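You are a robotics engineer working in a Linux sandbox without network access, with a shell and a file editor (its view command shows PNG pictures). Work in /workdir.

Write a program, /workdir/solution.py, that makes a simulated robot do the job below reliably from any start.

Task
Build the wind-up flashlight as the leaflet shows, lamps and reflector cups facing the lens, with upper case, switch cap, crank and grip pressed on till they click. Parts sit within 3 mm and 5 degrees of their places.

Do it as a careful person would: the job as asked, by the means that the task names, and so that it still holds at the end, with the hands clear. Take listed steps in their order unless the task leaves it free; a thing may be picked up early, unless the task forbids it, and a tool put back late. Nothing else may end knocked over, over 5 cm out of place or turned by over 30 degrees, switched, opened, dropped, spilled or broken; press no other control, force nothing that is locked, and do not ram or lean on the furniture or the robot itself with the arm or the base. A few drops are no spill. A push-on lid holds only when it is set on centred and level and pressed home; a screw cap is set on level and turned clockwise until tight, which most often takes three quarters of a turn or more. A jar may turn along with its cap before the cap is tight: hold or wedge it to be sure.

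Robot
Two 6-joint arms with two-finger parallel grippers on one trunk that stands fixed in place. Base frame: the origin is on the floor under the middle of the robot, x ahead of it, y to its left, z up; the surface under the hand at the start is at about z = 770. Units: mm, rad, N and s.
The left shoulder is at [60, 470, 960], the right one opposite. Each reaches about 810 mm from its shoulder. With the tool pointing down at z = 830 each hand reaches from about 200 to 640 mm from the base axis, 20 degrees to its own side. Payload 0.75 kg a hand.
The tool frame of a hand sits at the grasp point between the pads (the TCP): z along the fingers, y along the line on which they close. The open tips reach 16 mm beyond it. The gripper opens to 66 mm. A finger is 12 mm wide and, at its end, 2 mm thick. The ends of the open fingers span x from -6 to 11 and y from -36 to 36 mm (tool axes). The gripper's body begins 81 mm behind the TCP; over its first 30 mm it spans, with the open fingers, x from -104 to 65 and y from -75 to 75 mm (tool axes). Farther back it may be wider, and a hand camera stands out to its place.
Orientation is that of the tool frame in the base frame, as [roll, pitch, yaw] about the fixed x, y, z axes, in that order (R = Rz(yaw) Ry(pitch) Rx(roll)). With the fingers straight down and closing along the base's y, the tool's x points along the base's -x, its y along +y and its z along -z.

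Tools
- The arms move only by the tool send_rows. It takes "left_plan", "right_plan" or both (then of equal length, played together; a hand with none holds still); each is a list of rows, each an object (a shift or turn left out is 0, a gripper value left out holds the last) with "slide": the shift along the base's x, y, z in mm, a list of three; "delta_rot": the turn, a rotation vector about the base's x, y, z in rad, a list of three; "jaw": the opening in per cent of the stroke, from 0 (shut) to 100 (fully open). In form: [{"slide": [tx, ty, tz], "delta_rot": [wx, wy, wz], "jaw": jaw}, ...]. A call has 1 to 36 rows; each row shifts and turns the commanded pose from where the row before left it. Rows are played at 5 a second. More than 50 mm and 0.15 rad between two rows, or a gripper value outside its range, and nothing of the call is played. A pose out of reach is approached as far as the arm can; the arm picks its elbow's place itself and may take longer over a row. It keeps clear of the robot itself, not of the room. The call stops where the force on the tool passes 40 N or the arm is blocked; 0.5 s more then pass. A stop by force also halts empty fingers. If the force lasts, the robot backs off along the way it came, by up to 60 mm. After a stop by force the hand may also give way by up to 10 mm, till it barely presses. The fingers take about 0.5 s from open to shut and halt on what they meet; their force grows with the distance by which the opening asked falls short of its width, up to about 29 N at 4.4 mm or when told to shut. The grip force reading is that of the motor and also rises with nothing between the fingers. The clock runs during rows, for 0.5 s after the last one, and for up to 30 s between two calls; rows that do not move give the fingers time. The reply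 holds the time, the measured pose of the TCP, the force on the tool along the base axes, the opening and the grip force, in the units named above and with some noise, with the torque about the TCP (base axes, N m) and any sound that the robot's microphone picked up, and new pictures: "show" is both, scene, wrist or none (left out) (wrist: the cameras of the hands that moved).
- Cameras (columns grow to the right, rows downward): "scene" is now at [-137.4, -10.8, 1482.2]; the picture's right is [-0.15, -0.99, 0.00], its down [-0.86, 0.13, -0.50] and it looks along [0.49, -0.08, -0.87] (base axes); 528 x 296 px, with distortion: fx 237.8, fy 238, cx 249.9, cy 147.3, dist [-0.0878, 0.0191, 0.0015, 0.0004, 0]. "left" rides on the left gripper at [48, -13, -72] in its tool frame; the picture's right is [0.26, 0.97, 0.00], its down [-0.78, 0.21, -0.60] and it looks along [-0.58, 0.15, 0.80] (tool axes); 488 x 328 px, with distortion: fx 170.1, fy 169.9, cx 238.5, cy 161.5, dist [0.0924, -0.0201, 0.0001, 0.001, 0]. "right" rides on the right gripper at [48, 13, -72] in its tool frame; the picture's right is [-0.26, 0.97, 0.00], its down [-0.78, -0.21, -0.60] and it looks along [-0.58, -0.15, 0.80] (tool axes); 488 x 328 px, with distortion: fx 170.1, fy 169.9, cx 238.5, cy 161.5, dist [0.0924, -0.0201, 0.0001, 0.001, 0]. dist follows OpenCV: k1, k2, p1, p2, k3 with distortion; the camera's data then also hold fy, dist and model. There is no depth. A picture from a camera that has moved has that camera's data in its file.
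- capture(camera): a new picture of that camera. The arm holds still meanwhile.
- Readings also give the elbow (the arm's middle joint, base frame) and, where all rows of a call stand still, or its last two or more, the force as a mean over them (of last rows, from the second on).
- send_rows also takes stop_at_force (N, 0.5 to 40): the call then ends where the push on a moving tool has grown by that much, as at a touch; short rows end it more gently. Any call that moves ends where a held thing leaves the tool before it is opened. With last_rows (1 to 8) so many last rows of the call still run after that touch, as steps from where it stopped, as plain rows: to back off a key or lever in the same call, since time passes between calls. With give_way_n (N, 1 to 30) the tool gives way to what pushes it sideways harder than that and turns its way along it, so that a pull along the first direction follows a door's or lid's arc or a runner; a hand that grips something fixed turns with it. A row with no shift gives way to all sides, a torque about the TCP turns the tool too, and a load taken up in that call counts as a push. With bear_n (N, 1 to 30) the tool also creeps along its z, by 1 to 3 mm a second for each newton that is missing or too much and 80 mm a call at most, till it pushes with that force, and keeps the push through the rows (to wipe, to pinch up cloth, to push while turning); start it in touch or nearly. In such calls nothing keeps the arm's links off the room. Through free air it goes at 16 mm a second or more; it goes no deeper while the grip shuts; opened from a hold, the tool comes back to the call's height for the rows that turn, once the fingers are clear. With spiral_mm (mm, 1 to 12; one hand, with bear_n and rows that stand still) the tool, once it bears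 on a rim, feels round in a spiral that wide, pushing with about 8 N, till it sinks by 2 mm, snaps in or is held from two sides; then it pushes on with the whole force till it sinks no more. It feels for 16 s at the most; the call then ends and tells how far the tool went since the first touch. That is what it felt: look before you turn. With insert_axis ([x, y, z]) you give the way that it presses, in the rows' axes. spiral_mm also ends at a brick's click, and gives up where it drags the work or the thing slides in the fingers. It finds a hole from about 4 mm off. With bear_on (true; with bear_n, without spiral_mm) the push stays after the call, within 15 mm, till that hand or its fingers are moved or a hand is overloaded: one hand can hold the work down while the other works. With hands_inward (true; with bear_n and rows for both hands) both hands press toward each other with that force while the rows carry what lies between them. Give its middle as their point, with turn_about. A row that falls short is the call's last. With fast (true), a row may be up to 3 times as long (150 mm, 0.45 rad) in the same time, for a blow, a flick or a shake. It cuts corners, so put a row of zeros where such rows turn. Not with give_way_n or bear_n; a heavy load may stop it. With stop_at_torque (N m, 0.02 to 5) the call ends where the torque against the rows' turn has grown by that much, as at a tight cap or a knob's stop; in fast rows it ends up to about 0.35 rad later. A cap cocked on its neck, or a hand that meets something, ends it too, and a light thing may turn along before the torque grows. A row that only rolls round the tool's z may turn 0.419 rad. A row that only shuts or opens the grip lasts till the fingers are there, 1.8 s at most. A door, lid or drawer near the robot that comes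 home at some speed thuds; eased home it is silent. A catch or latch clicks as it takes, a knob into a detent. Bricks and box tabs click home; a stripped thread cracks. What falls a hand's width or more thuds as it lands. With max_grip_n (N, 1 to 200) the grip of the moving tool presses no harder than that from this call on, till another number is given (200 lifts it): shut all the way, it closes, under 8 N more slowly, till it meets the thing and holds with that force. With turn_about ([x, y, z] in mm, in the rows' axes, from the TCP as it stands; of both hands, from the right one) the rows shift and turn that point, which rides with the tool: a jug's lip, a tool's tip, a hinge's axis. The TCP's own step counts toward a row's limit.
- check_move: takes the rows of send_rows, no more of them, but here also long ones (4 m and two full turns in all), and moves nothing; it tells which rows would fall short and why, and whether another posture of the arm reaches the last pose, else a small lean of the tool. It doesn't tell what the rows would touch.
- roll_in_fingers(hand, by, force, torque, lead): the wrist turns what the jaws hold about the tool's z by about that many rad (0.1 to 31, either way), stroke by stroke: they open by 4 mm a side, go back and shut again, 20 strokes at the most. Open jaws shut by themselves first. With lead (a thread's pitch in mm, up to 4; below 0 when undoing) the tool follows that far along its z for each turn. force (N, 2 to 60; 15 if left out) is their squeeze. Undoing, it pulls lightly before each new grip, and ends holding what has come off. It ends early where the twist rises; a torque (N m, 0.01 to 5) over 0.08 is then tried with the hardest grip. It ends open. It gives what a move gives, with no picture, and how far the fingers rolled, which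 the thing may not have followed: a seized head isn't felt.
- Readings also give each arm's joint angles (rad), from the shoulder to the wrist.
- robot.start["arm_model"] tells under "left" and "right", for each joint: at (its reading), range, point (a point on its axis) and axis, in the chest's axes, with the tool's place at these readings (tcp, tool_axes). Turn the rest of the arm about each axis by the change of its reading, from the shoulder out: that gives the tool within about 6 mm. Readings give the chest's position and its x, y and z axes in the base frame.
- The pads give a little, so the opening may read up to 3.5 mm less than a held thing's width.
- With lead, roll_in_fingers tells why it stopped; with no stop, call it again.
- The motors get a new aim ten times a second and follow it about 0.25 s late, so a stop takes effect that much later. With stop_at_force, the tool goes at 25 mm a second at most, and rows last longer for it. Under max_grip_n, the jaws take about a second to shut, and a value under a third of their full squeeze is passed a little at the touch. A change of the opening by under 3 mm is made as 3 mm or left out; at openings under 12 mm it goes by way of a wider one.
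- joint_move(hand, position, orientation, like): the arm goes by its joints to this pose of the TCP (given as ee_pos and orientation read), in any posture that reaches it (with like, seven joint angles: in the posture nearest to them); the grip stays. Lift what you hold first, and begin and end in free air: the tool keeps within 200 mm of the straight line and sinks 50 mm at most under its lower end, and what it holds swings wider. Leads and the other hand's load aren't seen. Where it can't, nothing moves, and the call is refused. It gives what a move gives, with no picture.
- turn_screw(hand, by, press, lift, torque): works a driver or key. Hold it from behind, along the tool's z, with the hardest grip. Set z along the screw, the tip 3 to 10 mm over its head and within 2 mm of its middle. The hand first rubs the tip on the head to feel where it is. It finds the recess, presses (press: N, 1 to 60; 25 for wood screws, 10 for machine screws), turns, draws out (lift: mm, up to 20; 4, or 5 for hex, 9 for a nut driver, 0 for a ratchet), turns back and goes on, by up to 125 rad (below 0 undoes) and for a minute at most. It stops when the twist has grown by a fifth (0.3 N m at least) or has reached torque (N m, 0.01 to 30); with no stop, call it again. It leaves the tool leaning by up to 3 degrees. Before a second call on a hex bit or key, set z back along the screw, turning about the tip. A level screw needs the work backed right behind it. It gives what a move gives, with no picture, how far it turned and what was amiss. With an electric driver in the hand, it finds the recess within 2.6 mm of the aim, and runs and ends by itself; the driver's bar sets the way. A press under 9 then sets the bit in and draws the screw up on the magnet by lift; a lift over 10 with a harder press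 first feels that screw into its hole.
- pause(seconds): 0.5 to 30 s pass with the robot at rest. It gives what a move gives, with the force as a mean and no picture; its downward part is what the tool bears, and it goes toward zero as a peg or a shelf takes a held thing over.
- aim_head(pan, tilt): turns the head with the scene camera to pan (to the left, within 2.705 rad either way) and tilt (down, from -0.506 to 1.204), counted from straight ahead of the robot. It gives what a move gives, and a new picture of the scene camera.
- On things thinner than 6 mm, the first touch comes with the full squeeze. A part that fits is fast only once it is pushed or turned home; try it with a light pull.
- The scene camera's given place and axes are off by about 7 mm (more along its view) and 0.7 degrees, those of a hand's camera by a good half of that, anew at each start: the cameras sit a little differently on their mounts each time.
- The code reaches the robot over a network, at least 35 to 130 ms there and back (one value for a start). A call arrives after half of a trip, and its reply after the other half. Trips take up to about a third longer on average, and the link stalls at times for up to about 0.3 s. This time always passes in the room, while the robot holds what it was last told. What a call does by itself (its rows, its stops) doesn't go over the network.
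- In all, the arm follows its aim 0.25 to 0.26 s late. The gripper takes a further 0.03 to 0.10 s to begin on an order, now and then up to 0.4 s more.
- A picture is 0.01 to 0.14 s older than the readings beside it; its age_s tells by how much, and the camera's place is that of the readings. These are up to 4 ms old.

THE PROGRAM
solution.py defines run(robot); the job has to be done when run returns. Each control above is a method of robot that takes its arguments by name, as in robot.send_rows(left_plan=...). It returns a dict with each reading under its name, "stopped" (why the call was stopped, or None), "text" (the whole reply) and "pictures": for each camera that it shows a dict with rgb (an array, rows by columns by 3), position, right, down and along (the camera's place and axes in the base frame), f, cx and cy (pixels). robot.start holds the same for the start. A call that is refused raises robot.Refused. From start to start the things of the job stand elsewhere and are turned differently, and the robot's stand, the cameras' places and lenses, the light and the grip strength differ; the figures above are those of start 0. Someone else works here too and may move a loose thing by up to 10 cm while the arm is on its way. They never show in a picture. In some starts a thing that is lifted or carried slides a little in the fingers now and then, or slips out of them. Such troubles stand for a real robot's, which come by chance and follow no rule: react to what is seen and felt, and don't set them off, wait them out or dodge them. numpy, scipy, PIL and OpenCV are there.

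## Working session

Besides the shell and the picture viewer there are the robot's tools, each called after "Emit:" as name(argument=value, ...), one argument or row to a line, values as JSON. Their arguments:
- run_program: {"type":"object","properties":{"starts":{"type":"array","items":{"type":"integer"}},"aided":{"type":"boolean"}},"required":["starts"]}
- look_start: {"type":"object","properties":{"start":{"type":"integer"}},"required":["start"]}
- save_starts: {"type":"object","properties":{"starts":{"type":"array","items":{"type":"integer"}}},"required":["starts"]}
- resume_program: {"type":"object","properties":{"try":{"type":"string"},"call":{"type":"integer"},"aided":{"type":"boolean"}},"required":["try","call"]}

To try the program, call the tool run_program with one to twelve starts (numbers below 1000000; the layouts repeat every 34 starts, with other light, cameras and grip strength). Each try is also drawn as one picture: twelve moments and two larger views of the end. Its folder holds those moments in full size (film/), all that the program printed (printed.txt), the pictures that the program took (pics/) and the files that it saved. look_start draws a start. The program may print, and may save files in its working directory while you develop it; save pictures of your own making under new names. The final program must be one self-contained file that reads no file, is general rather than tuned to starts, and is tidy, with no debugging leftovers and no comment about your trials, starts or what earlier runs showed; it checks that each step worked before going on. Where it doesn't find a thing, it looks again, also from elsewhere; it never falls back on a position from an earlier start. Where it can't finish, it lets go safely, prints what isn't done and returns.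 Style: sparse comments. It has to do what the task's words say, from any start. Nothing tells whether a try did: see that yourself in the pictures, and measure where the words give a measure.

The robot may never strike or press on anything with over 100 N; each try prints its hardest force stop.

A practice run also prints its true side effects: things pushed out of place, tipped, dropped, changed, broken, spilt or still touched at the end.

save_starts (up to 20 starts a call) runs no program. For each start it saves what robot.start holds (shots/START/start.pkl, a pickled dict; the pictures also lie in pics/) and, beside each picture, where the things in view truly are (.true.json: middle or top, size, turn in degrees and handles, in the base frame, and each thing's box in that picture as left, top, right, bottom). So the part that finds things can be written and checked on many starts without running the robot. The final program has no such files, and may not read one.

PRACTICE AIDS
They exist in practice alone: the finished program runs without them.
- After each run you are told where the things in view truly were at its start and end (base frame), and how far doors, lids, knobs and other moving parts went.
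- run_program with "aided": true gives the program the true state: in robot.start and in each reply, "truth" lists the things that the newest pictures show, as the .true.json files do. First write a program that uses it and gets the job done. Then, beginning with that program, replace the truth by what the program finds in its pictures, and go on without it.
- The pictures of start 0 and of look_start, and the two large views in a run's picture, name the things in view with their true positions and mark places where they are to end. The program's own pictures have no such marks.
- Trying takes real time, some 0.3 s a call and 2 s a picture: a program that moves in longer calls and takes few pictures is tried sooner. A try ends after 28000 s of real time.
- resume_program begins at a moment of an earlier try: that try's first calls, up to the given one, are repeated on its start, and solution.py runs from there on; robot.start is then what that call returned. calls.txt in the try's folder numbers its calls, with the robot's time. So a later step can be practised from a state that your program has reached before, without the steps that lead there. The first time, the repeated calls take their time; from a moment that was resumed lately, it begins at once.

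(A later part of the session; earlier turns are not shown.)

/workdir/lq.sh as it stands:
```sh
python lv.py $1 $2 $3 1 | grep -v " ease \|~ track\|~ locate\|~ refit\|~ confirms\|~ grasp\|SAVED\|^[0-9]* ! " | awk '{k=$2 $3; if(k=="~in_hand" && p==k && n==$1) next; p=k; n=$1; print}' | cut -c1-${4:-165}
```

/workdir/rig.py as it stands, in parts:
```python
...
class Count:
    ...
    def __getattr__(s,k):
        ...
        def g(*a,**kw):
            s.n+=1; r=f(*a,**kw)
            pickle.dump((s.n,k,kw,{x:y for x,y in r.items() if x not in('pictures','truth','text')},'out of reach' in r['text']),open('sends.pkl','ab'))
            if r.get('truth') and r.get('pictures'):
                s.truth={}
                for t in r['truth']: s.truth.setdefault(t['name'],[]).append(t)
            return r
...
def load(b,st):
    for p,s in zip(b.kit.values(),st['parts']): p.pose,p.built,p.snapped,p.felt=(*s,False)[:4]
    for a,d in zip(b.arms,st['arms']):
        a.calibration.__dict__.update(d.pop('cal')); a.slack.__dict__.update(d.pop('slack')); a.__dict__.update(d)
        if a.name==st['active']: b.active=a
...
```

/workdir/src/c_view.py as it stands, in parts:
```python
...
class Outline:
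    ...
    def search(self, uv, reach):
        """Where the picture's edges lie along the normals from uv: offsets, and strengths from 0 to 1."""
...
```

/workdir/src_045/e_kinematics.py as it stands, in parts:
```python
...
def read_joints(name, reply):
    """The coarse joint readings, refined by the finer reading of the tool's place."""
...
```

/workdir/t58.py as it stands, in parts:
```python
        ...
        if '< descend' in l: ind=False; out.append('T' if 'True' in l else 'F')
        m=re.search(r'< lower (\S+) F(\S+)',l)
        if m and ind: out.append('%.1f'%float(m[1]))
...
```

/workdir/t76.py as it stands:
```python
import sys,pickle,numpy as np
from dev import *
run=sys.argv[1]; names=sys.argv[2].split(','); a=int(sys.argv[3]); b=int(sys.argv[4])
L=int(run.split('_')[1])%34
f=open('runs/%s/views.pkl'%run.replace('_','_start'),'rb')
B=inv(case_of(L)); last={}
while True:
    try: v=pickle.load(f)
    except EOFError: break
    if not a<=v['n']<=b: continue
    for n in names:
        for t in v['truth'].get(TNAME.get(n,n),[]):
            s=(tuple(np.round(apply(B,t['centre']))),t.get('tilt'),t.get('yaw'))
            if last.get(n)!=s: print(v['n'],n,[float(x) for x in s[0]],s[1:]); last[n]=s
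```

```bash
cd /workdir && python lv.py 047_184 850 862 3 | cut -c1-260;  python lv.py 047_184 911 941 3 | cut -c1-260; sh lq.sh 047_180 598 826 170; cat t68.py
```

```text
850 r shot 37.9,-1.0,53.7|2,1,2 w55.1
850 ~ place_view score 0.49 0.0,0.1,-0.1,0.0,0.0,-0.0
850 ~ in_hand upper case sup 0.41/0.18 n400 d 0.0,-0.0,0.1,0.1,-0.0,0.0 at -0.6,-1.3,58.1 t0.5  TRUE -1.0,-1.0,57.0 t0 y-90.0
850 ~ in_hand upper case sup 0.41/0.18 n401 d 0.1,-0.1,0.1,0.3,-0.0,0.0 at -0.6,-1.3,58.1 t0.6  TRUE -1.0,-1.0,57.0 t0 y-90.0
850 ~ refit_host lower case sup 0.25/0.15 n116 d 0.1,-0.0,0.0,-0.0,-0.0,-0.1 at -0.6,0.1,16.6 t0.0
850 < in_hand 0.15
850 < carry T(-0.6,0.1,20.0 l0)
850 > hook_over right 14.3,-0.2,19.4 49.4,0.2,20.0 0.00
851 r line 35.7,-5.0,54.4|8,5,-2 w55.1
852 r settle 40.0,-5.0,48.1|8,6,-2 38.6,-5.7,48.8|-2,-1,-2 37.5,-4.9,49.4|6,6,-2 w55.1
854 > lower 14.3,-0.2,19.4 49.4,-3.3,20.0 16.00
855 r lower 37.7,-5.1,46.4|6,3,-1 38.3,-5.6,43.6|3,1,-0 w55.1
856 < lower 15.23 F-0
857 r settle 35.4,-3.3,45.6|-9,-5,-0 34.0,-2.9,44.8|-9,-4,2 33.9,-2.7,45.1|-9,-2,1 34.7,-2.4,45.4|-9,-2,2 w55.1
860 ! hook_over Trouble('the hand does not get there')
860 ! insert Trouble('the hand does not get there')
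860 ! move Trouble('the hand does not get there')
860 PRINT upper case: the hand does not get there
861 r grip 34.7,-2.2,45.4|-7,-2,2 w55.1
862 r rise 35.3,-1.0,48.1|-10,-4,2 w55.1
911 r shot 38.8,-0.4,50.1|1,1,2 w55.1
911 ~ place_view score 0.47 0.2,0.1,-0.1,0.0,-0.0,-0.0
911 ~ in_hand upper case sup 0.51/0.18 n309 d -0.2,-0.0,-0.1,0.1,-0.2,-0.1 at -0.6,-0.6,55.1 t0.1  TRUE -1.0,0.0,55.0 t0 y-90.0
911 ~ in_hand upper case sup 0.50/0.18 n311 d -0.2,-0.0,-0.1,0.3,-0.2,-0.1 at -0.6,-0.6,55.1 t0.2  TRUE -1.0,0.0,55.0 t0 y-90.0
911 ~ refit_host lower case sup 0.00/0.15 n0 d 0.0,0.0,0.0,0.0,0.0,0.0 at -0.6,0.1,16.6 t0.0
911 < in_hand 0.50
911 < carry T(-0.6,0.1,20.0 l0)
911 > hook_over right -12.5,-0.2,19.2 49.4,0.2,20.0 0.00
912 r line 38.5,-3.3,56.0|8,6,-2 w55.1
913 r settle 39.7,-4.3,48.9|6,4,-1 38.6,-4.6,49.0|1,0,-0 w55.1
914 > lower -12.5,-0.2,19.2 49.4,-3.3,20.0 16.00
915 r lower 37.5,-4.9,47.0|5,3,3 37.5,-4.3,46.1|5,4,5 38.7,-3.7,44.6|6,4,5 38.7,-3.7,44.2|7,5,4 w55.1
918 < lower 16.35 F4
919 r settle 37.7,-2.6,44.6|-7,-4,4 35.9,-1.4,44.6|-8,-5,5 35.9,-0.8,44.4|-8,-3,5 37.0,-0.2,44.5|-8,-3,5 w55.1
922 > lower -12.5,-0.2,19.2 49.4,2.5,20.0 8.50
923 r lower 37.4,0.7,43.4|-7,-1,7 37.1,1.0,43.4|-11,-5,10 w55.1
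924 < lower 15.36 F10
925 r ease 37.0,1.1,43.4|-7,-2,6 37.2,1.0,43.5|-6,-2,6 37.7,1.0,43.6|-5,-1,3 w55.1
928 r settle 37.9,1.0,43.6|-2,1,4 37.9,1.1,43.6|0,2,4 38.2,0.9,43.5|-3,2,6 38.2,1.0,43.4|-9,-4,4 w55.1
931 > lower -12.5,-0.2,19.2 49.4,3.0,20.0 8.50
932 r lower 37.5,1.6,43.0|-13,-6,8 w55.1
932 < lower 15.02 F8
933 r ease 37.3,1.5,43.1|-10,-4,6 37.4,1.5,43.2|-8,-3,4 w55.1
935 r settle 39.1,1.3,44.3|-7,-2,-0 39.7,1.5,44.3|-8,-2,0 40.2,1.9,44.7|-5,-1,0 40.7,1.8,44.7|-6,-2,-1 w55.1
938 > lower -12.5,-0.2,19.2 49.4,1.7,20.0 8.50
939 r lower 39.9,1.9,44.2|3,5,5 39.9,1.9,44.3|3,1,8 w55.1
940 < lower 16.46 F8
940 < hook_over False
941 r ease 39.8,1.8,44.3|2,1,4 w55.1
598 < track True first cell@34.3,15.5,13.4 t2 TRUE 33.0,16.0,14.0 t0 mis 0.6,-0.8,2.5
598 < track True second cell@33.6,-15.2,13.5 t0 TRUE 33.0,-15.0,14.0 t0 mis 0.2,-0.6,0.5
598 < track True drive gear@18.1,-0.2,39.4 t1 TRUE 17.0,0.0,39.0 t0 mis 0.2,0.2,0.5
598 < track True lamp board@49.9,-0.2,19.5 t0 TRUE 49.0,0.0,19.0 t0 mis 0.2,0.4,0.5
598 < track True reflector@60.1,-0.0,20.0 t1 TRUE 60.0,0.0,19.0 t0 mis 0.4,0.9,0.9
598 < track True lens@70.6,0.1,19.6 t0 TRUE 70.0,0.0,19.0 t0 mis 0.3,0.6,0.4
598 ==== BUILD upper case robot time 1167 real 1158 cpu 124 MB 346
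605 ~ inspect upper case sup 0.47/0.18 n1242 at -0.1,-110.3,13.4 t0.1  TRUE -0.0,-110.0,13.0 t0
605 ~ right_way_round upper case sup 0.47/0.18 n1243 at -0.1,-110.3,13.4 t0 odds 3.21
605 < inspect True upper case@-0.1,-110.3,13.4 t0 TRUE -0.0,-110.0,13.0 t0
605 > grasp right upper case@-0.1,-110.3,13.4 t0 T(45.4,0.0,22.8 l23) . 0.00
611 r lower 39.5,-110.3,20.7 z 20.7|2 18.3|2 16.0|2 12.9|2 10.6|1 8.8|3 > 39.0,-109.9 w62.0
617 r grip 38.3,-110.5,8.7 z 8.7|2 > 38.3,-110.5 w55.2
622 ~ in_hand upper case sup 0.44/0.18 n311 at 1.4,-0.6,72.2 t0.9  TRUE 1.0,0.0,72.0 t1
624 ~ in_hand upper case sup 0.47/0.18 n312 at -1.9,-0.1,56.9 t0.4  TRUE -2.0,0.0,57.0 t0
624 > hook_over right -13.6,-0.1,19.3 49.7,-0.1,20.1 0.00
632 r lower 38.9,-4.8,47.2 z 47.2|-0 42.9|-1 > 39.4,-6.7 w55.2
636 r lower 36.1,1.4,48.6 z 48.6|6 > 36.1,1.4 w55.2
640 r lower 35.9,1.8,48.1 z 48.1|6 48.1|5 48.1|5 48.0|4 48.0|8 > 37.9,0.9 w55.2
649 r lower 38.1,0.9,47.5 z 47.5|11 > 38.1,0.9 w55.2
649 < hook_over False
657 ~ in_hand upper case sup 0.39/0.18 n311 at 3.5,-1.1,62.2 t3.0  TRUE 3.0,-1.0,62.0 t4
659 ~ in_hand upper case sup 0.45/0.18 n310 at -0.4,0.6,56.9 t0.1  TRUE -1.0,1.0,56.0 t0
659 > hook_over right -13.9,-0.1,18.6 49.7,-0.1,20.1 0.00
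664 r lower 38.2,-6.4,47.0 z 47.0|2 43.7|0 > 39.1,-6.1 w55.2
670 r lower 35.5,-0.4,45.5 z 45.5|4 42.7|5 43.2|6 > 35.2,-1.7 w55.2
679 r lower 36.5,1.0,45.6 z 45.6|7 > 36.5,1.0 w55.2
686 PRINT upper case: the hand does not get there
687 r grip 43.7,4.3,46.0 z 46.0|2 > 43.7,4.3 w55.2
692 r lower -42.9,-110.9,12.6 z 12.6|2 10.7|2 10.6|2 9.6|3 8.3|7 > -42.6,-110.6 w55.2
698 r grip -42.4,-110.5,8.4 z 8.4|-0 > -42.4,-110.5 w62.0
710 ~ inspect upper case sup 0.44/0.18 n1195 at -81.7,-111.2,13.5 t0.2  TRUE -81.0,-110.0,13.0 t0
710 ~ right_way_round upper case sup 0.45/0.18 n1196 at -81.7,-111.3,13.5 t0 odds 5.55
710 < inspect True upper case@-81.7,-111.3,13.5 t0 TRUE -81.0,-110.0,13.0 t0
710 > grasp right upper case@-81.7,-111.3,13.5 t0 T(44.6,0.0,23.2 l23) . 0.00
717 r lower -43.2,-112.3,20.7 z 20.7|2 18.2|1 15.9|2 14.6|0 11.9|0 8.9|1 > -42.1,-112.6 w62.0
725 r grip -43.1,-111.9,9.0 z 9.0|2 > -43.1,-111.9 w55.2
730 ~ in_hand upper case sup 0.34/0.18 n404 at 1.4,2.6,72.1 t0.2  TRUE 1.0,4.0,71.0 t1
732 ~ in_hand upper case sup 0.40/0.18 n404 at -0.5,-3.1,55.4 t0.1  TRUE -1.0,-2.0,54.0 t0
732 > hook_over right 13.8,-0.0,19.7 50.0,0.2,20.0 0.00
735 r lower 39.0,-5.1,48.6 z 48.6|-1 48.0|2 48.0|3 47.7|4 46.7|6 45.5|5 45.2|6 > 39.0,-3.8 w55.2
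744 r lower 35.3,-1.2,44.2 z 44.2|12 > 35.3,-1.2 w55.2
753 r lower 37.6,0.9,44.6 z 44.6|7 > 37.6,0.9 w55.2
760 r lower 38.6,0.7,44.7 z 44.7|7 > 38.6,0.7 w55.2
760 < hook_over False
765 ~ in_hand upper case sup 0.32/0.18 n390 at 0.2,-0.6,55.4 t6.8  TRUE 1.0,1.0,55.0 t7
767 ~ in_hand upper case sup 0.31/0.18 n385 at 2.5,1.3,57.8 t0.7  TRUE 3.0,2.0,57.0 t1
767 > hook_over right 14.8,-0.1,18.1 50.4,0.5,20.0 0.00
775 r lower 38.3,-3.6,49.7 z 49.7|0 46.3|-0 45.0|1 44.7|1 > 38.6,-5.1 w55.2
782 r lower 38.3,0.3,42.5 z 42.5|1 41.2|2 40.3|2 39.3|4 38.3|5 38.2|6 > 37.7,0.3 w55.2
793 r lower 38.0,1.5,44.2 z 44.2|1 41.2|1 38.1|3 37.0|4 > 38.8,1.0 w55.2
801 r lower 38.9,0.3,32.0 z 32.0|2 30.2|3 30.2|3 30.0|7 > 38.6,1.1 w55.2
804 < hook_over True
805 r push 38.7,0.8,29.6 z 29.6|7 29.0|12 29.7|5 > 39.3,-0.1 w55.2 heard: snap
807 < push True
809 r grip 40.0,-1.6,28.6 z 28.6|2 > 40.0,-1.6 w59.2
826 < track True upper case@0.7,-0.6,33.7 t0 TRUE 1.0,1.0,33.0 t0 mis 0.3,0.6,0.1
826 ==== DONE upper case@0.7,-0.6,33.7 t0 TRUE 1.0,1.0,33.0 t0 mis 0.3,0.6,0.1
826 ==== BUILD switch cap robot time 1478 real 1524 cpu 155 MB 346
import re,sys,glob
for fn in sorted(glob.glob('/workdir/runs/%s*/log.txt'%sys.argv[1])):
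    on=False; last=''
    for l in open(fn):
        if '~ in_hand upper' in l: last=l
        if '> hook_over' in l:
            on=True; w=l.split(); pt=[float(x) for x in w[4].split(',')]; g=[float(x) for x in w[5].split(',')]; out=[]; prev=None
            m=re.search(r'at (\S+) .*TRUE (\S+)',last)
            d=[round(float(a)-float(b),1) for a,b in zip(m[2].split(','),m[1].split(','))] if m else ''
            head='%s %s %s gy%.1f err%s:'%(fn.split('/')[3][9:],w[0],w[3][0],g[1],d)
        elif on and re.search(r'< hook_over|! hook_over',l):
            print(head,' '.join(out),l.split()[-1]); on=False
        elif on:
            m=re.search(r'\. \w (\w+) \d+ pad (\S+) w\S+ F(\S+)',l)
            if m:
                p=[float(x) for x in m[2].split(',')]; F=m[3].split(',')[2]
                if p[2]<47.5: out.append('%s%.0f,%.1f,%.1f|%s'%('' if m[1]==prev else m[1][:2]+':',p[0],p[1]-g[1],p[2]-28,F))
                prev=m[1] if p[2]<47.5 else None
```

```bash
cd /workdir && python t76.py 047_184 "lamp board,reflector,lens,drive gear,upper case" 820 1125; echo; python t76.py 047_180 "lamp board,reflector,lens,drive gear,upper case" 595 830; python t68.py 047 | cut -c1-330
```

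```text
821 lamp board [49.0, 0.0, 19.0] (0, -90.0)
821 reflector [60.0, 1.0, 19.0] (180, -89.0)
821 lens [70.0, 2.0, 19.0] (0, -90.0)
821 drive gear [17.0, 1.0, 39.0] (0, -148.0)
821 upper case [-0.0, -110.0, 13.0] (0, -90.0)
848 upper case [0.0, 3.0, 70.0] (0, -90.0)
850 upper case [-1.0, -1.0, 57.0] (0, -90.0)
880 lamp board [50.0, 0.0, 19.0] (0, -90.0)
880 reflector [60.0, 0.0, 19.0] (180, -89.0)
880 lens [70.0, 0.0, 19.0] (0, -89.0)
880 drive gear [18.0, 0.0, 39.0] (0, -149.0)
880 upper case [-81.0, -110.0, 13.0] (0, -90.0)
907 upper case [-2.0, 5.0, 68.0] (1, -90.0)
911 upper case [-1.0, 0.0, 55.0] (0, -90.0)
945 lamp board [50.0, 3.0, 25.0] (12, -91.0)
945 reflector [61.0, 2.0, 24.0] (170, -90.0)
945 lens [70.0, 2.0, 19.0] (0, -90.0)
945 drive gear [18.0, 1.0, 39.0] (0, -147.0)
945 upper case [7.0, 4.0, 56.0] (8, -90.0)
947 upper case [-1.0, 0.0, 57.0] (4, -90.0)
949 upper case [0.0, 1.0, 56.0] (1, -90.0)
951 upper case [-1.0, 1.0, 58.0] (1, -90.0)
989 lamp board [50.0, 0.0, 19.0] (0, -90.0)
989 reflector [60.0, 1.0, 19.0] (180, -90.0)
989 lens [70.0, 1.0, 19.0] (0, -89.0)
989 drive gear [17.0, 0.0, 39.0] (0, -144.0)
989 upper case [-8.0, -13.0, 60.0] (3, -90.0)
991 upper case [1.0, 1.0, 59.0] (1, -90.0)
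1042 lamp board [51.0, 4.0, 23.0] (7, -89.0)
1042 reflector [61.0, 4.0, 23.0] (173, -89.0)
1042 lens [71.0, 5.0, 23.0] (7, -89.0)
1042 drive gear [18.0, 6.0, 42.0] (7, -143.0)
1042 upper case [-81.0, -111.0, 13.0] (0, -90.0)
1074 upper case [-72.0, -111.0, 13.0] (0, -91.0)
1117 upper case [1.0, 0.0, 68.0] (0, -90.0)
1119 upper case [-2.0, 4.0, 57.0] (0, -89.0)

596 lamp board [49.0, 0.0, 19.0] (0, -90.0)
596 reflector [60.0, 0.0, 19.0] (0, -90.0)
596 lens [70.0, 0.0, 19.0] (0, -89.0)
596 drive gear [17.0, 0.0, 39.0] (0, 141.0)
596 upper case [-0.0, -110.0, 13.0] (0, -90.0)
622 upper case [1.0, 0.0, 72.0] (1, -90.0)
624 upper case [-2.0, 0.0, 57.0] (0, -90.0)
657 lamp board [50.0, 0.0, 19.0] (0, -90.0)
657 reflector [61.0, 0.0, 19.0] (0, -89.0)
657 lens [71.0, 2.0, 19.0] (0, -90.0)
657 drive gear [18.0, 0.0, 39.0] (0, 141.0)
657 upper case [3.0, -1.0, 62.0] (4, -90.0)
659 upper case [-1.0, 1.0, 56.0] (0, -90.0)
705 lamp board [50.0, 1.0, 19.0] (0, -89.0)
705 reflector [61.0, 1.0, 19.0] (0, -90.0)
705 lens [72.0, 1.0, 19.0] (0, -90.0)
705 drive gear [19.0, 1.0, 39.0] (0, 142.0)
705 upper case [-81.0, -110.0, 13.0] (0, -90.0)
730 upper case [1.0, 4.0, 71.0] (1, -90.0)
732 upper case [-1.0, -2.0, 54.0] (0, -90.0)
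765 lamp board [51.0, 2.0, 19.0] (0, -90.0)
765 reflector [61.0, 2.0, 19.0] (0, -91.0)
765 lens [71.0, 3.0, 19.0] (0, -90.0)
765 drive gear [19.0, 2.0, 39.0] (0, 138.0)
765 upper case [1.0, 1.0, 55.0] (7, -90.0)
767 upper case [3.0, 2.0, 57.0] (1, -90.0)
821 lamp board [51.0, 1.0, 19.0] (0, -90.0)
821 reflector [61.0, 1.0, 19.0] (0, -90.0)
821 lens [71.0, 1.0, 19.0] (0, -90.0)
821 drive gear [19.0, 1.0, 39.0] (0, 138.0)
821 upper case [1.0, 1.0, 33.0] (0, -90.0)
177 581 l gy-0.3 err[-0.4, 0.3, -0.4]: lo:-30,-4.5,18.3|-0 -28,-5.6,16.8|1 se:-28,0.8,17.4|1 lo:-28,0.4,14.8|1 -28,1.5,12.7|1 -28,1.5,10.8|2 -28,1.7,10.0|2 -28,1.8,9.8|-0 li:-29,1.2,14.1|3 se:-28,0.0,10.6|2 -29,-1.8,7.1|1 -29,-2.0,7.2|2 lo:-28,-0.8,6.5|6 True
178 687 l gy0.5 err[0.0, 0.6, -1.2]: lo:-28,-5.8,16.9|0 se:-27,-0.6,16.9|1 -27,0.3,17.5|2 -27,0.7,17.3|1 lo:-27,0.5,14.8|1 -27,0.7,13.4|2 -27,0.8,11.6|3 -28,1.2,9.0|2 li:-30,1.7,9.4|2 se:-28,1.7,10.9|1 -26,0.0,10.4|-2 -28,-0.4,8.6|-0 lo:-28,-1.0,6.0|-1 -28,-0.8,4.2|2 -27,-0.5,4.0|5 -27,-0.3,4.1|6 True
179 606 l gy0.3 err[-0.3, 1.2, -0.3]: lo:25,-5.1,18.6|0 25,-5.4,15.3|1 se:26,0.1,14.9|0 26,0.8,16.6|0 27,0.9,17.0|1 26,0.7,15.3|1 lo:26,0.8,13.9|1 26,0.5,11.7|2 25,0.6,9.0|2 26,0.7,8.3|2 li:23,1.8,7.7|-1 se:24,1.6,6.9|1 24,1.3,6.7|1 26,-0.6,6.3|0 lo:24,0.3,4.1|1 25,-0.3,2.0|1 26,0.2,1.8|4 26,0.5,1.9|8 True
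180 624 r gy-0.1 err[-0.1, 0.1, -0.1]: lo:39,-4.7,19.2|-0 39,-6.6,14.9|-1 False
180 659 r gy-0.1 err[-0.5, 0.4, -0.7]: lo:38,-6.3,19.0|2 39,-6.0,15.7|0 se:35,-2.2,15.1|3 34,-2.1,15.6|2 35,-1.2,17.0|2 36,-0.1,18.7|2 lo:36,-0.3,17.5|4 36,-2.3,14.7|5 35,-1.6,15.2|6 ea:35,-1.4,15.6|7 35,-1.5,15.6|4 se:36,-1.1,16.5|4 36,-0.4,17.4|3 36,0.0,17.7|3 37,0.7,18.0|4 lo:36,1.1,17.6|7 ea:36,1.1,17.6|6 36,1.1,17.6|5 36,1.
180 732 r gy0.2 err[-0.4, 1.0, -1.4]: lo:39,-4.1,18.7|6 39,-4.2,17.5|5 39,-4.0,17.2|6 ea:39,-4.2,17.2|4 se:36,-1.9,16.4|8 lo:35,-1.4,16.2|12 ea:35,-1.4,16.2|10 36,-1.7,16.4|7 37,-1.7,16.8|5 37,-1.9,17.0|4 se:38,0.3,17.1|5 38,0.4,17.0|5 38,0.4,17.0|4 38,0.4,17.0|5 lo:38,0.7,16.6|7 ea:38,0.7,16.4|8 38,0.6,16.4|6 38,0.5,16.4|6 39,0
180 767 r gy0.5 err[0.4, 0.8, -0.9]: lo:39,-6.1,18.3|-0 39,-5.4,17.0|1 39,-5.6,16.7|1 se:38,-0.2,15.6|1 38,0.2,16.5|1 38,0.4,17.0|-0 lo:38,-0.2,14.5|1 38,0.0,13.2|2 38,0.3,12.3|2 37,0.4,11.3|4 37,-0.1,10.3|5 38,-0.2,10.2|6 ea:38,-0.2,10.5|4 se:40,3.3,19.0|1 40,2.9,18.6|-2 42,0.1,12.7|-3 39,1.3,17.0|-0 lo:38,1.0,16.2|1 39,0.2,13.
181 614 r gy0.6 err[-0.7, 0.5, -1.1]: lo:24,-4.9,19.1|0 24,-4.8,17.2|1 se:22,-0.6,16.4|0 22,-0.6,16.3|-0 24,-0.6,16.3|-1 23,-0.3,17.1|-0 lo:23,-0.3,16.4|2 22,-0.4,13.6|3 22,-0.3,13.3|4 23,-0.1,10.5|5 22,0.1,10.5|7 ea:23,0.0,10.5|6 23,0.0,10.4|3 se:26,1.2,15.9|-2 25,2.3,17.8|-0 24,2.5,18.3|1 23,1.0,16.5|-0 lo:24,0.6,14.4|-0 23,0.
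182 819 r gy-0.2 err[0.0, 0.1, -0.3]: se:40,-5.2,19.0|-2 lo:39,-5.5,16.2|-1 se:38,2.0,19.4|2 38,2.7,19.1|7 lo:38,2.7,19.2|5 38,2.3,19.2|6 ea:38,1.7,19.2|5 38,1.5,19.2|4 se:38,2.9,19.0|9 lo:38,2.8,19.1|5 38,2.9,18.8|8 ea:38,2.5,19.0|7 38,1.5,18.7|4 se:38,1.0,18.8|5 38,0.6,18.7|8 lo:38,0.4,18.5|8 False
182 851 r gy-0.2 err[0.1, -0.2, -0.2]: lo:39,-5.6,18.8|-0 39,-6.5,14.3|0 se:38,0.6,14.7|1 38,0.6,15.7|0 38,0.8,17.3|-0 38,0.8,17.4|0 lo:38,0.8,14.8|-0 38,0.6,13.6|3 37,0.8,13.5|3 37,1.0,13.4|5 37,1.3,13.1|8 ea:37,1.3,13.1|6 37,1.3,13.1|5 38,1.1,13.1|4 se:39,0.7,13.9|0 39,1.6,15.8|1 lo:38,1.0,13.5|1 37,1.6,12.9|7 ea:39,0.8,10.5|0
182 891 r gy-0.2 err[0.2, 1.0, 0.3]: lo:38,-5.2,18.8|-0 39,-6.1,15.2|-0 se:38,1.2,16.2|2 lo:37,1.2,14.9|2 37,1.1,14.1|2 39,1.1,11.6|0 38,1.2,8.3|2 li:41,0.7,7.2|0 se:39,1.0,6.1|0 38,1.2,7.7|0 39,-0.8,5.5|-1 lo:39,0.8,4.3|0 39,-0.1,1.7|0 38,0.7,0.8|6 True
183 612 l gy0.1 err[-0.1, 0.7, -0.8]: lo:24,-5.0,17.6|0 24,-4.8,16.1|1 se:26,0.0,15.8|2 25,0.2,16.2|-0 25,0.3,16.3|0 24,0.2,16.3|-0 lo:24,0.3,13.9|1 24,0.6,11.9|2 26,0.9,9.2|1 li:23,1.7,9.7|-0 se:24,1.0,7.5|1 24,-0.1,7.5|-0 lo:25,0.0,5.1|0 25,0.1,3.7|2 26,0.1,3.2|6 True
184 850 r gy0.2 err[-0.4, 0.3, -1.1]: lo:38,-5.3,18.4|-1 38,-5.8,15.6|-0 se:35,-3.5,17.6|-0 34,-3.1,16.8|2 34,-2.9,17.1|1 35,-2.6,17.4|2 there')
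184 911 r gy0.2 err[-0.4, 0.6, -0.1]: lo:38,-5.1,19.0|3 38,-4.5,18.1|5 39,-3.9,16.6|5 39,-3.9,16.2|4 se:38,-2.8,16.6|4 36,-1.6,16.6|5 36,-1.0,16.4|5 37,-0.4,16.5|5 lo:37,0.5,15.4|7 37,0.8,15.4|10 ea:37,0.9,15.4|6 37,0.8,15.5|6 38,0.8,15.6|3 se:38,0.8,15.6|4 38,0.9,15.6|4 38,0.7,15.5|6 38,0.8,15.4|4 lo:38,1.4,15.0|8 ea:37,1.3,15.
184 951 r gy0.2 err[0.1, 0.7, -0.2]: lo:38,4.7,18.0|3 38,4.8,17.9|4 37,5.3,17.6|4 37,5.3,18.0|6 37,5.3,18.0|5 37,5.6,17.9|7 ea:38,5.7,17.3|6 38,5.7,17.0|4 se:41,3.2,18.5|-1 41,2.3,18.5|1 40,1.4,18.6|3 38,0.7,18.1|3 lo:38,0.4,18.0|5 38,0.0,18.0|6 ea:37,-0.4,18.1|5 37,-0.8,18.3|3 se:37,-1.2,18.2|5 37,-1.6,18.0|7 lo:37,-1.6,17.9|9 
184 991 r gy0.2 err[0.3, 0.3, -0.9]: lo:38,-5.5,18.1|0 38,-4.3,16.3|0 se:35,-2.9,15.0|2 34,-2.2,16.1|1 35,-1.7,16.5|2 36,-1.4,16.5|2 lo:35,-1.1,15.6|4 34,-0.8,15.3|7 ea:34,-0.9,15.5|4 se:34,0.3,17.8|3 36,-0.9,15.9|2 36,-1.0,15.7|4 37,-0.5,16.1|5 lo:36,-0.2,16.0|9 ea:36,-0.2,15.9|7 36,-0.4,15.7|6 36,-0.4,15.8|4 se:37,-0.3,15.9|4 
184 1119 r gy0.8 err[-0.5, 1.8, -1.2]: lo:24,-5.3,17.5|0 23,-5.0,17.6|0 24,-4.7,15.4|0 se:23,-0.8,15.3|1 23,-0.5,15.6|1 23,-0.4,15.7|-0 23,-0.4,16.5|0 lo:22,0.0,16.5|3 24,-0.7,12.2|0 24,-0.5,11.0|2 24,-0.6,6.9|2 li:25,1.7,8.1|0 se:25,1.5,8.2|-1 25,1.2,7.0|1 25,1.2,6.5|-1 lo:23,-1.4,3.2|1 23,-0.6,3.2|3 23,-0.2,2.7|6 True
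185 571 l gy0.4 err[0.0, 0.0, 0.0]: lo:10,-4.8,15.9|2 se:11,-0.5,16.7|-0 12,0.0,17.1|0 12,0.1,17.1|0 12,0.2,17.1|0 lo:12,0.4,14.4|2 11,0.7,10.8|2 12,0.8,10.7|2 11,0.7,8.3|2 li:9,1.7,9.3|-0 se:10,1.1,9.8|-1 10,-0.9,7.5|-1 11,-0.8,6.7|-1 lo:11,-1.4,4.5|-1 12,-0.9,3.2|4 12,-0.8,2.9|7 True
186 609 r gy0.5 err[-0.2, 0.9, -1.3]: lo:25,-5.4,18.4|-1 25,-5.5,15.2|2 se:23,-0.7,19.0|5 lo:23,-1.3,17.2|6 23,-1.1,17.2|8 ea:22,-0.9,17.3|6 24,-0.4,17.3|4 se:24,-0.1,17.0|6 24,-0.2,16.8|6 24,-0.2,16.8|6 24,-0.1,16.8|6 lo:23,0.6,16.6|8 ea:23,1.0,16.7|7 24,1.2,16.7|5 24,0.9,16.8|4 se:24,0.7,17.0|3 25,0.1,16.8|2 lo:25,0.1,16.5|7 F
186 644 r gy0.6 err[-0.1, 0.1, -1.1]: lo:26,-6.2,16.1|1 se:23,0.1,16.9|1 22,0.2,17.3|-1 23,0.4,17.7|0 24,0.2,17.7|-1 lo:25,0.0,14.4|-0 25,0.0,11.7|2 25,0.1,9.6|1 li:25,2.2,9.2|1 se:26,1.6,6.3|0 24,0.3,6.1|0 lo:24,-0.8,3.5|-0 23,0.0,2.4|1 23,0.2,2.2|4 23,0.3,1.9|7 True
```

```bash
cd /workdir && cat > t77.py <<'EOF'
import re,sys,glob,pickle,numpy as np
from dev import *
for fn in sorted(sum([glob.glob('/workdir/runs/%s*/log.txt'%a) for a in sys.argv[1:]],[])):
    on=False; S={}
    f=open(fn.replace('log.txt','sends.pkl'),'rb')
    while True:
        try: r=pickle.load(f); S[r[0]]=r
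        except EOFError: break
    for l in open(fn):
        if '> hook_over' in l:
            on=True; w=l.split(); n=int(w[0]); arm=w[3]; lows=[]; first=None; pad=None
            rep=S[n][3]; q=read_joints(arm,rep); side=1 if arm=='right' else -1
            el=q[2]
        elif on and re.search(r'< hook_over|! hook_over',l):
            print(fn.split('/')[3][:3],fn.split('/')[3][9:],'L%d'%(int(fn.split('/')[3][9:])%34),n,arm[0],'x%.0f'%pad[0],'side',first,'elbow %.2f'%el,' '.join(lows),l.split()[-1]); on=False
        elif on:
            m=re.search(r'< lower (\S+) F(\S+)',l)
            if m: lows.append('%.1f|%s'%(float(m[1]),m[2]))
            m=re.search(r'\. \w (\w+) \d+ pad (\S+)',l)
            if m and pad is None: pad=[float(x) for x in m[2].split(',')]; first='+' if pad[1]<0 else '-'
EOF
python t77.py 044 046 047; cat src/g_plan.py | sed -n 1,268p | grep -n "def strain" -A32
```

```text
044 122 L20 653 r x-1 side + elbow 1.08 14.4|4 8.8|0 1.5|7 True
044 124 L22 804 r x19 side + elbow 0.97 14.9|2 7.5|1 1.5|7 True
044 125 L23 616 l x0 side + elbow 1.04 15.1|3 6.5|1 1.7|7 True
044 127 L25 676 r x-1 side + elbow 1.13 15.2|4 10.0|7 3.2|9 True
044 127 L25 755 r x20 side + elbow 1.07 14.5|1 13.1|8 False
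044 127 L25 773 r x21 side + elbow 1.08 14.9|0 13.5|8 False
044 127 L25 790 r x20 side + elbow 1.08 15.4|2 7.5|1 1.7|6 True
044 128 L26 603 r x-1 side - elbow 1.15 14.9|2 7.7|1 1.2|7 True
044 129 L27 551 r x0 side - elbow 1.13 15.1|2 7.5|-0 0.8|7 True
044 130 L28 563 r x18 side + elbow 0.83 14.9|3 12.7|6 False
044 130 L28 584 r x16 side + elbow 0.96 15.1|1 8.1|1 1.2|7 True
044 133 L31 555 l x2 side - elbow 1.20 14.6|6 10.9|8 False
044 133 L31 578 l x-1 side + elbow 1.08 15.4|5 14.5|7 False
044 133 L31 596 l x0 side - elbow 1.09 14.5|7 14.6|6 False
044 133 L31 659 l x1 side + elbow 1.07 14.8|4 14.5|11 False
044 133 L31 682 l x-1 side + elbow 1.06 15.3|4 14.5|9 False
044 133 L31 702 l x0 side + elbow 1.07 14.9|3 14.6|6 False
044 133 L31 765 l x-20 side + elbow 1.16 15.4|6 14.4|8 False
044 133 L31 784 l x-20 side + elbow 1.16 15.3|4 14.6|7 False
044 133 L31 803 l x-22 side + elbow 1.13 15.2|0 7.4|-0 1.9|10 True
044 135 L33 555 l x-0 side - elbow 1.21 15.0|5 15.1|8 False
044 135 L33 575 l x1 side + elbow 1.20 14.9|2 8.4|5 1.9|6 True
044 153 L17 610 l x-1 side - elbow 1.18 14.9|0 8.1|-2 2.1|8 True
046 164 L28 579 r x39 side + elbow 0.95 16.2|2 8.0|1 1.3|8 True
046 165 L29 630 l x-11 side + elbow 0.88 15.4|1 7.5|-0 2.0|7 True
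046 166 L30 540 l x26 side - elbow 1.12 15.0|2 7.2|-1 2.0|7 True
046 168 L32 649 r x38 side + elbow 0.93 15.4|1 8.3|0 1.6|6 True
046 170 L0 589 l x28 side + elbow 1.04 15.9|1 7.4|4 2.0|6 True
046 171 L1 569 l x26 side + elbow 0.75 15.3|2 6.7|1 1.9|6 True
046 172 L2 734 r x37 side + elbow 0.94 16.4|2 there')
046 172 L2 799 l x14 side + elbow 0.91 15.7|2 7.9|4 1.7|7 True
046 173 L3 762 l x11 side + elbow 1.04 15.9|-0 8.5|2 1.8|6 True
046 174 L4 537 l x8 side - elbow 1.10 15.4|1 14.2|6 14.1|9 10.4|6 False
046 174 L4 578 l x10 side + elbow 1.04 16.0|0 15.0|10 14.9|10 14.4|7 False
046 174 L4 620 l x8 side + elbow 0.95 16.1|1 7.7|2 1.8|10 True
046 175 L5 563 r x23 side + elbow 1.13 15.0|1 9.0|6 1.8|8 True
047 177 L7 581 l x-27 side + elbow 0.81 15.9|1 8.8|-0 4.7|6 True
047 178 L8 687 l x-28 side + elbow 0.77 15.5|0 7.5|2 2.5|6 True
047 179 L9 606 l x25 side + elbow 1.10 15.7|1 8.9|2 1.8|8 True
047 180 L10 624 r x40 side + elbow 0.97 14.2|-1 19.8|6 19.1|8 18.6|11 False
047 180 L10 659 r x37 side + elbow 1.01 15.1|0 14.5|6 16.9|7 there')
047 180 L10 732 r x37 side + elbow 0.92 16.6|6 15.6|12 15.9|7 16.1|7 False
047 180 L10 767 r x37 side + elbow 1.01 16.1|1 9.5|6 8.3|4 1.5|7 True
047 181 L11 614 r x22 side + elbow 1.06 16.2|1 9.3|7 8.6|4 1.6|11 True
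047 182 L12 819 r x38 side + elbow 0.91 16.1|-1 18.9|6 18.5|8 18.2|8 False
047 182 L12 851 r x37 side + elbow 0.93 14.3|0 12.9|8 12.8|7 13.0|7 False
047 182 L12 891 r x38 side + elbow 0.93 15.4|-0 8.5|2 1.0|6 True
047 183 L13 612 l x25 side + elbow 1.03 15.6|1 8.5|1 2.0|6 True
047 184 L14 850 r x36 side + elbow 0.95 15.2|-0 there')
047 184 L14 911 r x38 side + elbow 0.98 16.4|4 15.4|10 15.0|8 16.5|8 False
047 184 L14 951 r x39 side - elbow 1.07 17.8|7 17.9|6 17.8|9 17.0|11 False
047 184 L14 991 r x37 side + elbow 1.09 16.3|0 15.2|7 15.8|9 17.4|6 False
047 184 L14 1119 r x23 side + elbow 0.83 15.5|0 6.8|2 2.8|6 True
047 185 L15 571 l x12 side + elbow 0.93 15.2|2 7.5|2 1.6|7 True
047 186 L16 609 r x25 side + elbow 1.05 14.5|2 16.1|8 15.5|8 15.4|7 False
047 186 L16 644 r x23 side + elbow 1.21 15.3|1 8.8|1 1.1|7 True
82:def strain(arm, poses):
83-    """A cost for tool poses: lean, stretch, nearness to the deck and to the joints' limits; infinite out of reach."""
84-    q, far = arm.calibration.rough_joints(poses)
85-    lean = np.arccos(np.clip(-poses[..., 2, 2], -1, 1))
86-    spare = np.minimum(q - LOWEST, HIGHEST - q).min(-1)
87-    cost = (lean / 0.65) ** 2 + 0.4 * q[..., 3] ** 2 + 0.03 * q[..., 5] ** 2
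88-    cost += (np.maximum(far - 530, 0) / 40) ** 2 + (np.maximum(far - 570, 0) / 9) ** 2
89-    cost += (np.maximum(0.6 - q[..., 4], 0) / 0.25) ** 2 + (np.maximum(0.25 - spare, 0) / 0.15) ** 2
90-    room = deck_room(forward(arm.side, q))
91-    cost += (np.maximum(25 - room, 0) / 7) ** 2 + (np.maximum(0.07 - spare, 0) / 0.015) ** 2
92-    return np.where((far < 598) & (far > 220) & (room > 8) & (spare > 0.01) & (q[..., 4] > 0.22) & (lean < 1.2), cost, np.inf)
93-
94-
95-def tool_turns(leans):
96-    """Tool orientations with every heading, leaning all ways by the given degrees."""
97-    around = np.arange(24) * np.pi / 12
98-    tilts = [np.eye(3)] + [rot(lean * DEG * np.array([np.cos(a), np.sin(a), 0])) for lean in leans for a in around[::2]]
99-    return np.array([frame(tilt @ rot(EZ * a) @ DOWN) for tilt in tilts for a in around])
100-
101-
102-LOOKOUTS = tool_turns((12, 24, 36, 48))
103-
104-
105-def cheapest(poses, cost, extra, batch=60):
106-    """The pose of least cost, where the dear extra cost is reckoned only as far as needed."""
107-    order = np.argsort(cost)
108-    best, total = None, np.inf
109-    for k in range(0, len(order), batch):
110-        some = order[k:k + batch]
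111-        if cost[some[0]] >= total:
112-            break
113-        sums = cost[some] + extra(poses[some])
114-        if sums.min() < total:
```

```bash
cd /workdir; for r in 177 180; do a=$(grep "BUILD crank" runs/047_start$r/log.txt | awk '{print $1}'); b=$(grep "DONE crank" runs/047_start$r/log.txt | awk '{print $1}'); echo "--- $r"; sh lq.sh 047_$r $a $b 150 | grep -v "~ inspect\|right_way\|in_hand"; done
```

```text
--- 177
730 < track True switch cap@52.4,1.2,44.2 t1 TRUE 53.0,1.0,45.0 t0 mis 0.6,0.3,0.4
730 ==== DONE switch cap@52.4,1.2,44.2 t1 TRUE 53.0,1.0,45.0 t0 mis 0.6,0.3,0.4
730 ==== BUILD crank robot time 1399 real 1509 cpu 153 MB 342
737 < inspect True crank@107.3,-135.1,7.6 t90 TRUE 107.0,-135.0,7.0 t90
737 > is_free . T(48.2,-100.0,1.4 l9)
743 < is_free True
743 > grasp right crank@107.3,-135.1,7.6 t90 T(-52.5,12.1,28.6 l53) 4.00 0.00
750 r lower 121.4,-160.4,17.1 z 17.1|0 14.5|2 12.5|1 10.5|2 9.9|4 9.3|6 > 121.2,-159.5 w10.4
755 PRINT crank: the fingers are blocked
769 < inspect True crank@107.1,-135.0,7.6 t90 TRUE 107.0,-135.0,7.0 t90
769 > is_free . T(48.2,-100.0,1.4 l9)
775 < is_free True
775 > grasp right crank@107.1,-135.0,7.6 t90 T(-52.5,11.3,29.5 l46) 4.00 0.00
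783 r lower 121.6,-160.0,17.9 z 17.9|0 15.1|2 12.1|2 10.3|2 8.4|3 8.1|6 > 121.1,-159.3 w9.2
788 PRINT crank: the fingers are blocked
802 < inspect True crank@106.9,-134.6,7.5 t90 TRUE 107.0,-134.0,7.0 t90
802 > is_free . T(48.2,-100.0,1.4 l9)
808 < is_free True
808 > grasp right crank@106.9,-134.6,7.5 t90 T(-52.5,12.1,28.6 l53) 4.00 0.00
815 r lower 121.9,-160.1,16.1 z 16.1|2 14.3|3 12.2|3 10.0|1 9.2|4 8.9|7 > 120.5,-159.3 w9.2
820 PRINT crank: the fingers are blocked
834 < inspect True crank@106.9,-134.6,7.7 t89 TRUE 107.0,-134.0,7.0 t90
834 > is_free . T(48.2,-100.0,1.4 l9)
840 < is_free True
840 > grasp right crank@106.9,-134.6,7.7 t89 T(-52.5,11.3,29.5 l46) 4.00 0.00
846 r lower 120.6,-158.9,18.5 z 18.5|2 14.9|-0 13.1|1 11.2|2 9.2|1 8.2|4 8.2|8 > 121.1,-159.4 w9.6
852 PRINT crank: the fingers are blocked
866 < inspect True crank@106.7,-134.4,7.7 t90 TRUE 107.0,-134.0,7.0 t90
866 > is_free . T(48.2,-100.0,1.4 l9)
872 < is_free True
872 > grasp right crank@106.7,-134.4,7.7 t90 T(-52.5,10.7,30.1 l46) 4.00 0.00
880 r lower 120.7,-158.9,16.8 z 16.8|2 15.5|2 12.1|0 9.6|1 7.1|2 6.8|4 6.7|0 6.6|1 > 120.4,-158.9 w9.6
889 r grip 121.6,-160.7,6.4 z 6.4|1 > 121.6,-160.7 w4.4
892 > put_down right T(48.2,-100.0,1.4 l9)
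897 r lower 103.8,-101.9,17.9 z 17.9|2 16.1|2 14.9|1 12.8|3 12.8|4 12.8|5 12.7|9 > 102.4,-100.2 w4.4
907 r grip 102.5,-100.5,12.7 z 12.7|0 > 102.5,-100.5 w11.5
918 < inspect True crank@74.0,-100.0,8.7 t8 TRUE 74.0,-100.0,9.0 t9
918 > grasp left crank@74.0,-100.0,8.7 t8 T(8.4,2.7,18.5 l45) 17.60 0.00
925 l lower 51.9,-99.3,15.3 z 15.3|1 12.5|-0 10.8|2 8.9|2 9.2|0 7.1|-0 > 50.7,-100.5 w24.1
932 l grip 51.0,-100.8,7.0 z 7.0|1 > 51.0,-100.8 w16.6
939 > descend left 6.0,0.0,19.1 18.5,-0.0,40.9 0.00
946 l lower 20.2,-0.3,56.6 z 56.6|1 52.7|0 52.0|0 52.3|2 50.0|4 50.1|6 > 21.7,1.0 w16.6
951 < descend True
952 l lower 21.9,1.0,50.1 z 50.1|6 50.0|7 50.0|8 50.0|8 50.0|8 50.0|8 49.9|8 > 22.0,1.1 w16.6
959 l push 22.0,1.2,50.0 z 50.0|7 49.2|13 48.7|14 49.0|5 > 20.6,0.2 w16.6 heard: snap
962 < push True
966 l grip 20.5,0.3,49.9 z 49.9|0 > 20.5,0.3 w20.7
977 < track True crank@43.8,-0.7,53.3 t1 TRUE 44.0,-1.0,54.0 t2 mis 0.9,1.3,1.4
977 ==== DONE crank@43.8,-0.7,53.3 t1 TRUE 44.0,-1.0,54.0 t2 mis 0.9,1.3,1.4
977 ==== BUILD grip robot time 1915 real 1911 cpu 203 MB 342
--- 180
881 < track True switch cap@52.6,-0.8,44.6 t0 TRUE 53.0,0.0,45.0 t0 mis 0.4,0.4,0.6
881 ==== DONE switch cap@52.6,-0.8,44.6 t0 TRUE 53.0,0.0,45.0 t0 mis 0.4,0.4,0.6
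881 ==== BUILD crank robot time 1579 real 1611 cpu 160 MB 346
888 < inspect True crank@275.3,-69.3,8.4 t89 TRUE 275.0,-68.0,7.0 t90
888 > is_free . T(231.9,-112.4,1.4 l9)
895 < is_free True
895 > grasp right crank@275.3,-69.3,8.4 t89 T(-52.5,11.3,29.5 l46) 4.00 0.00
903 r lower 263.6,-42.9,18.0 z 18.0|0 15.8|1 13.8|1 12.7|2 9.6|1 7.2|2 > 263.2,-41.9 w10.5
912 r grip 261.8,-40.7,8.4 z 8.4|0 > 261.8,-40.7 w0.0
912 PRINT crank: the crank is not in the fingers as it should be
913 r grip 261.7,-40.6,8.5 z 8.5|1 8.6|0 > 261.7,-40.4 w9.9
925 < inspect True crank@286.7,-65.8,2.0 t91 TRUE 286.0,-64.0,1.0 t90
925 > is_free . T(7.1,-132.1,8.8 l90)
932 < is_free True
932 > grasp right crank@286.7,-65.8,2.0 t91 T(0.0,12.4,-2.8 l75) 17.60 0.00
940 r lower 296.8,-91.3,8.9 z 8.9|-1 8.5|4 5.1|1 2.7|2 0.0|2 -1.3|2 > 296.8,-89.2 w23.9
946 r grip 296.9,-89.2,-1.7 z -1.7|3 > 296.9,-89.2 w16.7
949 > put_down right T(7.1,-132.1,8.8 l90)
954 r lower 6.2,-132.4,13.6 z 13.6|2 11.2|1 9.1|1 7.0|6 7.0|4 7.0|3 7.0|6 > 5.2,-131.6 w16.7
962 r grip 3.9,-132.1,7.1 z 7.1|1 > 3.9,-132.1 w23.9
973 < inspect True crank@-3.0,-106.0,7.4 t90 TRUE -3.0,-105.0,7.0 t90
973 > is_free . T(-105.8,-111.0,1.4 l9)
980 < is_free True
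980 > grasp left crank@-3.0,-106.0,7.4 t90 T(-52.5,12.1,28.6 l53) 4.00 0.00
989 l lower -9.0,-78.3,16.0 z 16.0|-0 16.4|2 13.7|-1 13.2|1 9.8|2 8.6|2 5.4|1 > -8.4,-78.5 w10.5
999 l grip -8.9,-77.9,4.4 z 4.4|0 > -8.9,-77.9 w4.3
1002 > put_down left T(-105.8,-111.0,1.4 l9)
1007 l lower -51.9,-110.4,17.5 z 17.5|1 15.4|3 13.4|2 12.1|4 12.1|3 12.1|2 12.0|5 11.9|6 > -50.5,-110.7 w4.3
1016 l grip -50.8,-112.6,10.5 z 10.5|4 > -50.8,-112.6 w10.5
1026 < inspect True crank@-79.8,-111.7,8.4 t8 TRUE -79.0,-111.0,9.0 t9
1026 > grasp right crank@-79.8,-111.7,8.4 t8 T(-5.1,1.7,20.8 l23) 17.60 0.00
1037 r lower -105.7,-111.8,16.1 z 16.1|0 14.9|1 13.4|2 9.6|1 8.7|2 7.9|-0 > -106.0,-111.5 w24.2
1044 r grip -105.8,-111.2,7.4 z 7.4|2 > -105.8,-111.2 w16.7
1051 > descend right -3.3,-0.0,21.6 18.1,-0.9,42.9 0.00
1058 r lower 16.5,-0.2,61.7 z 61.7|1 60.8|0 57.3|2 55.8|0 53.4|0 50.3|4 50.1|6 > 15.9,0.8 w16.7
1064 < descend True
1065 r push 15.9,0.7,50.1 z 50.1|5 49.2|12 48.9|11 49.0|7 49.1|4 > 18.4,-1.7 w16.7 heard: snap
1069 < push True
1070 r grip 18.5,-2.3,49.3 z 49.3|-0 > 18.5,-2.3 w20.5
1082 < track True crank@44.1,-1.3,53.6 t1 TRUE 44.0,0.0,54.0 t2 mis 1.4,-0.4,1.1
1082 ==== DONE crank@44.1,-1.3,53.6 t1 TRUE 44.0,0.0,54.0 t2 mis 1.4,-0.4,1.1
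1082 ==== BUILD grip robot time 1956 real 1906 cpu 193 MB 346
```

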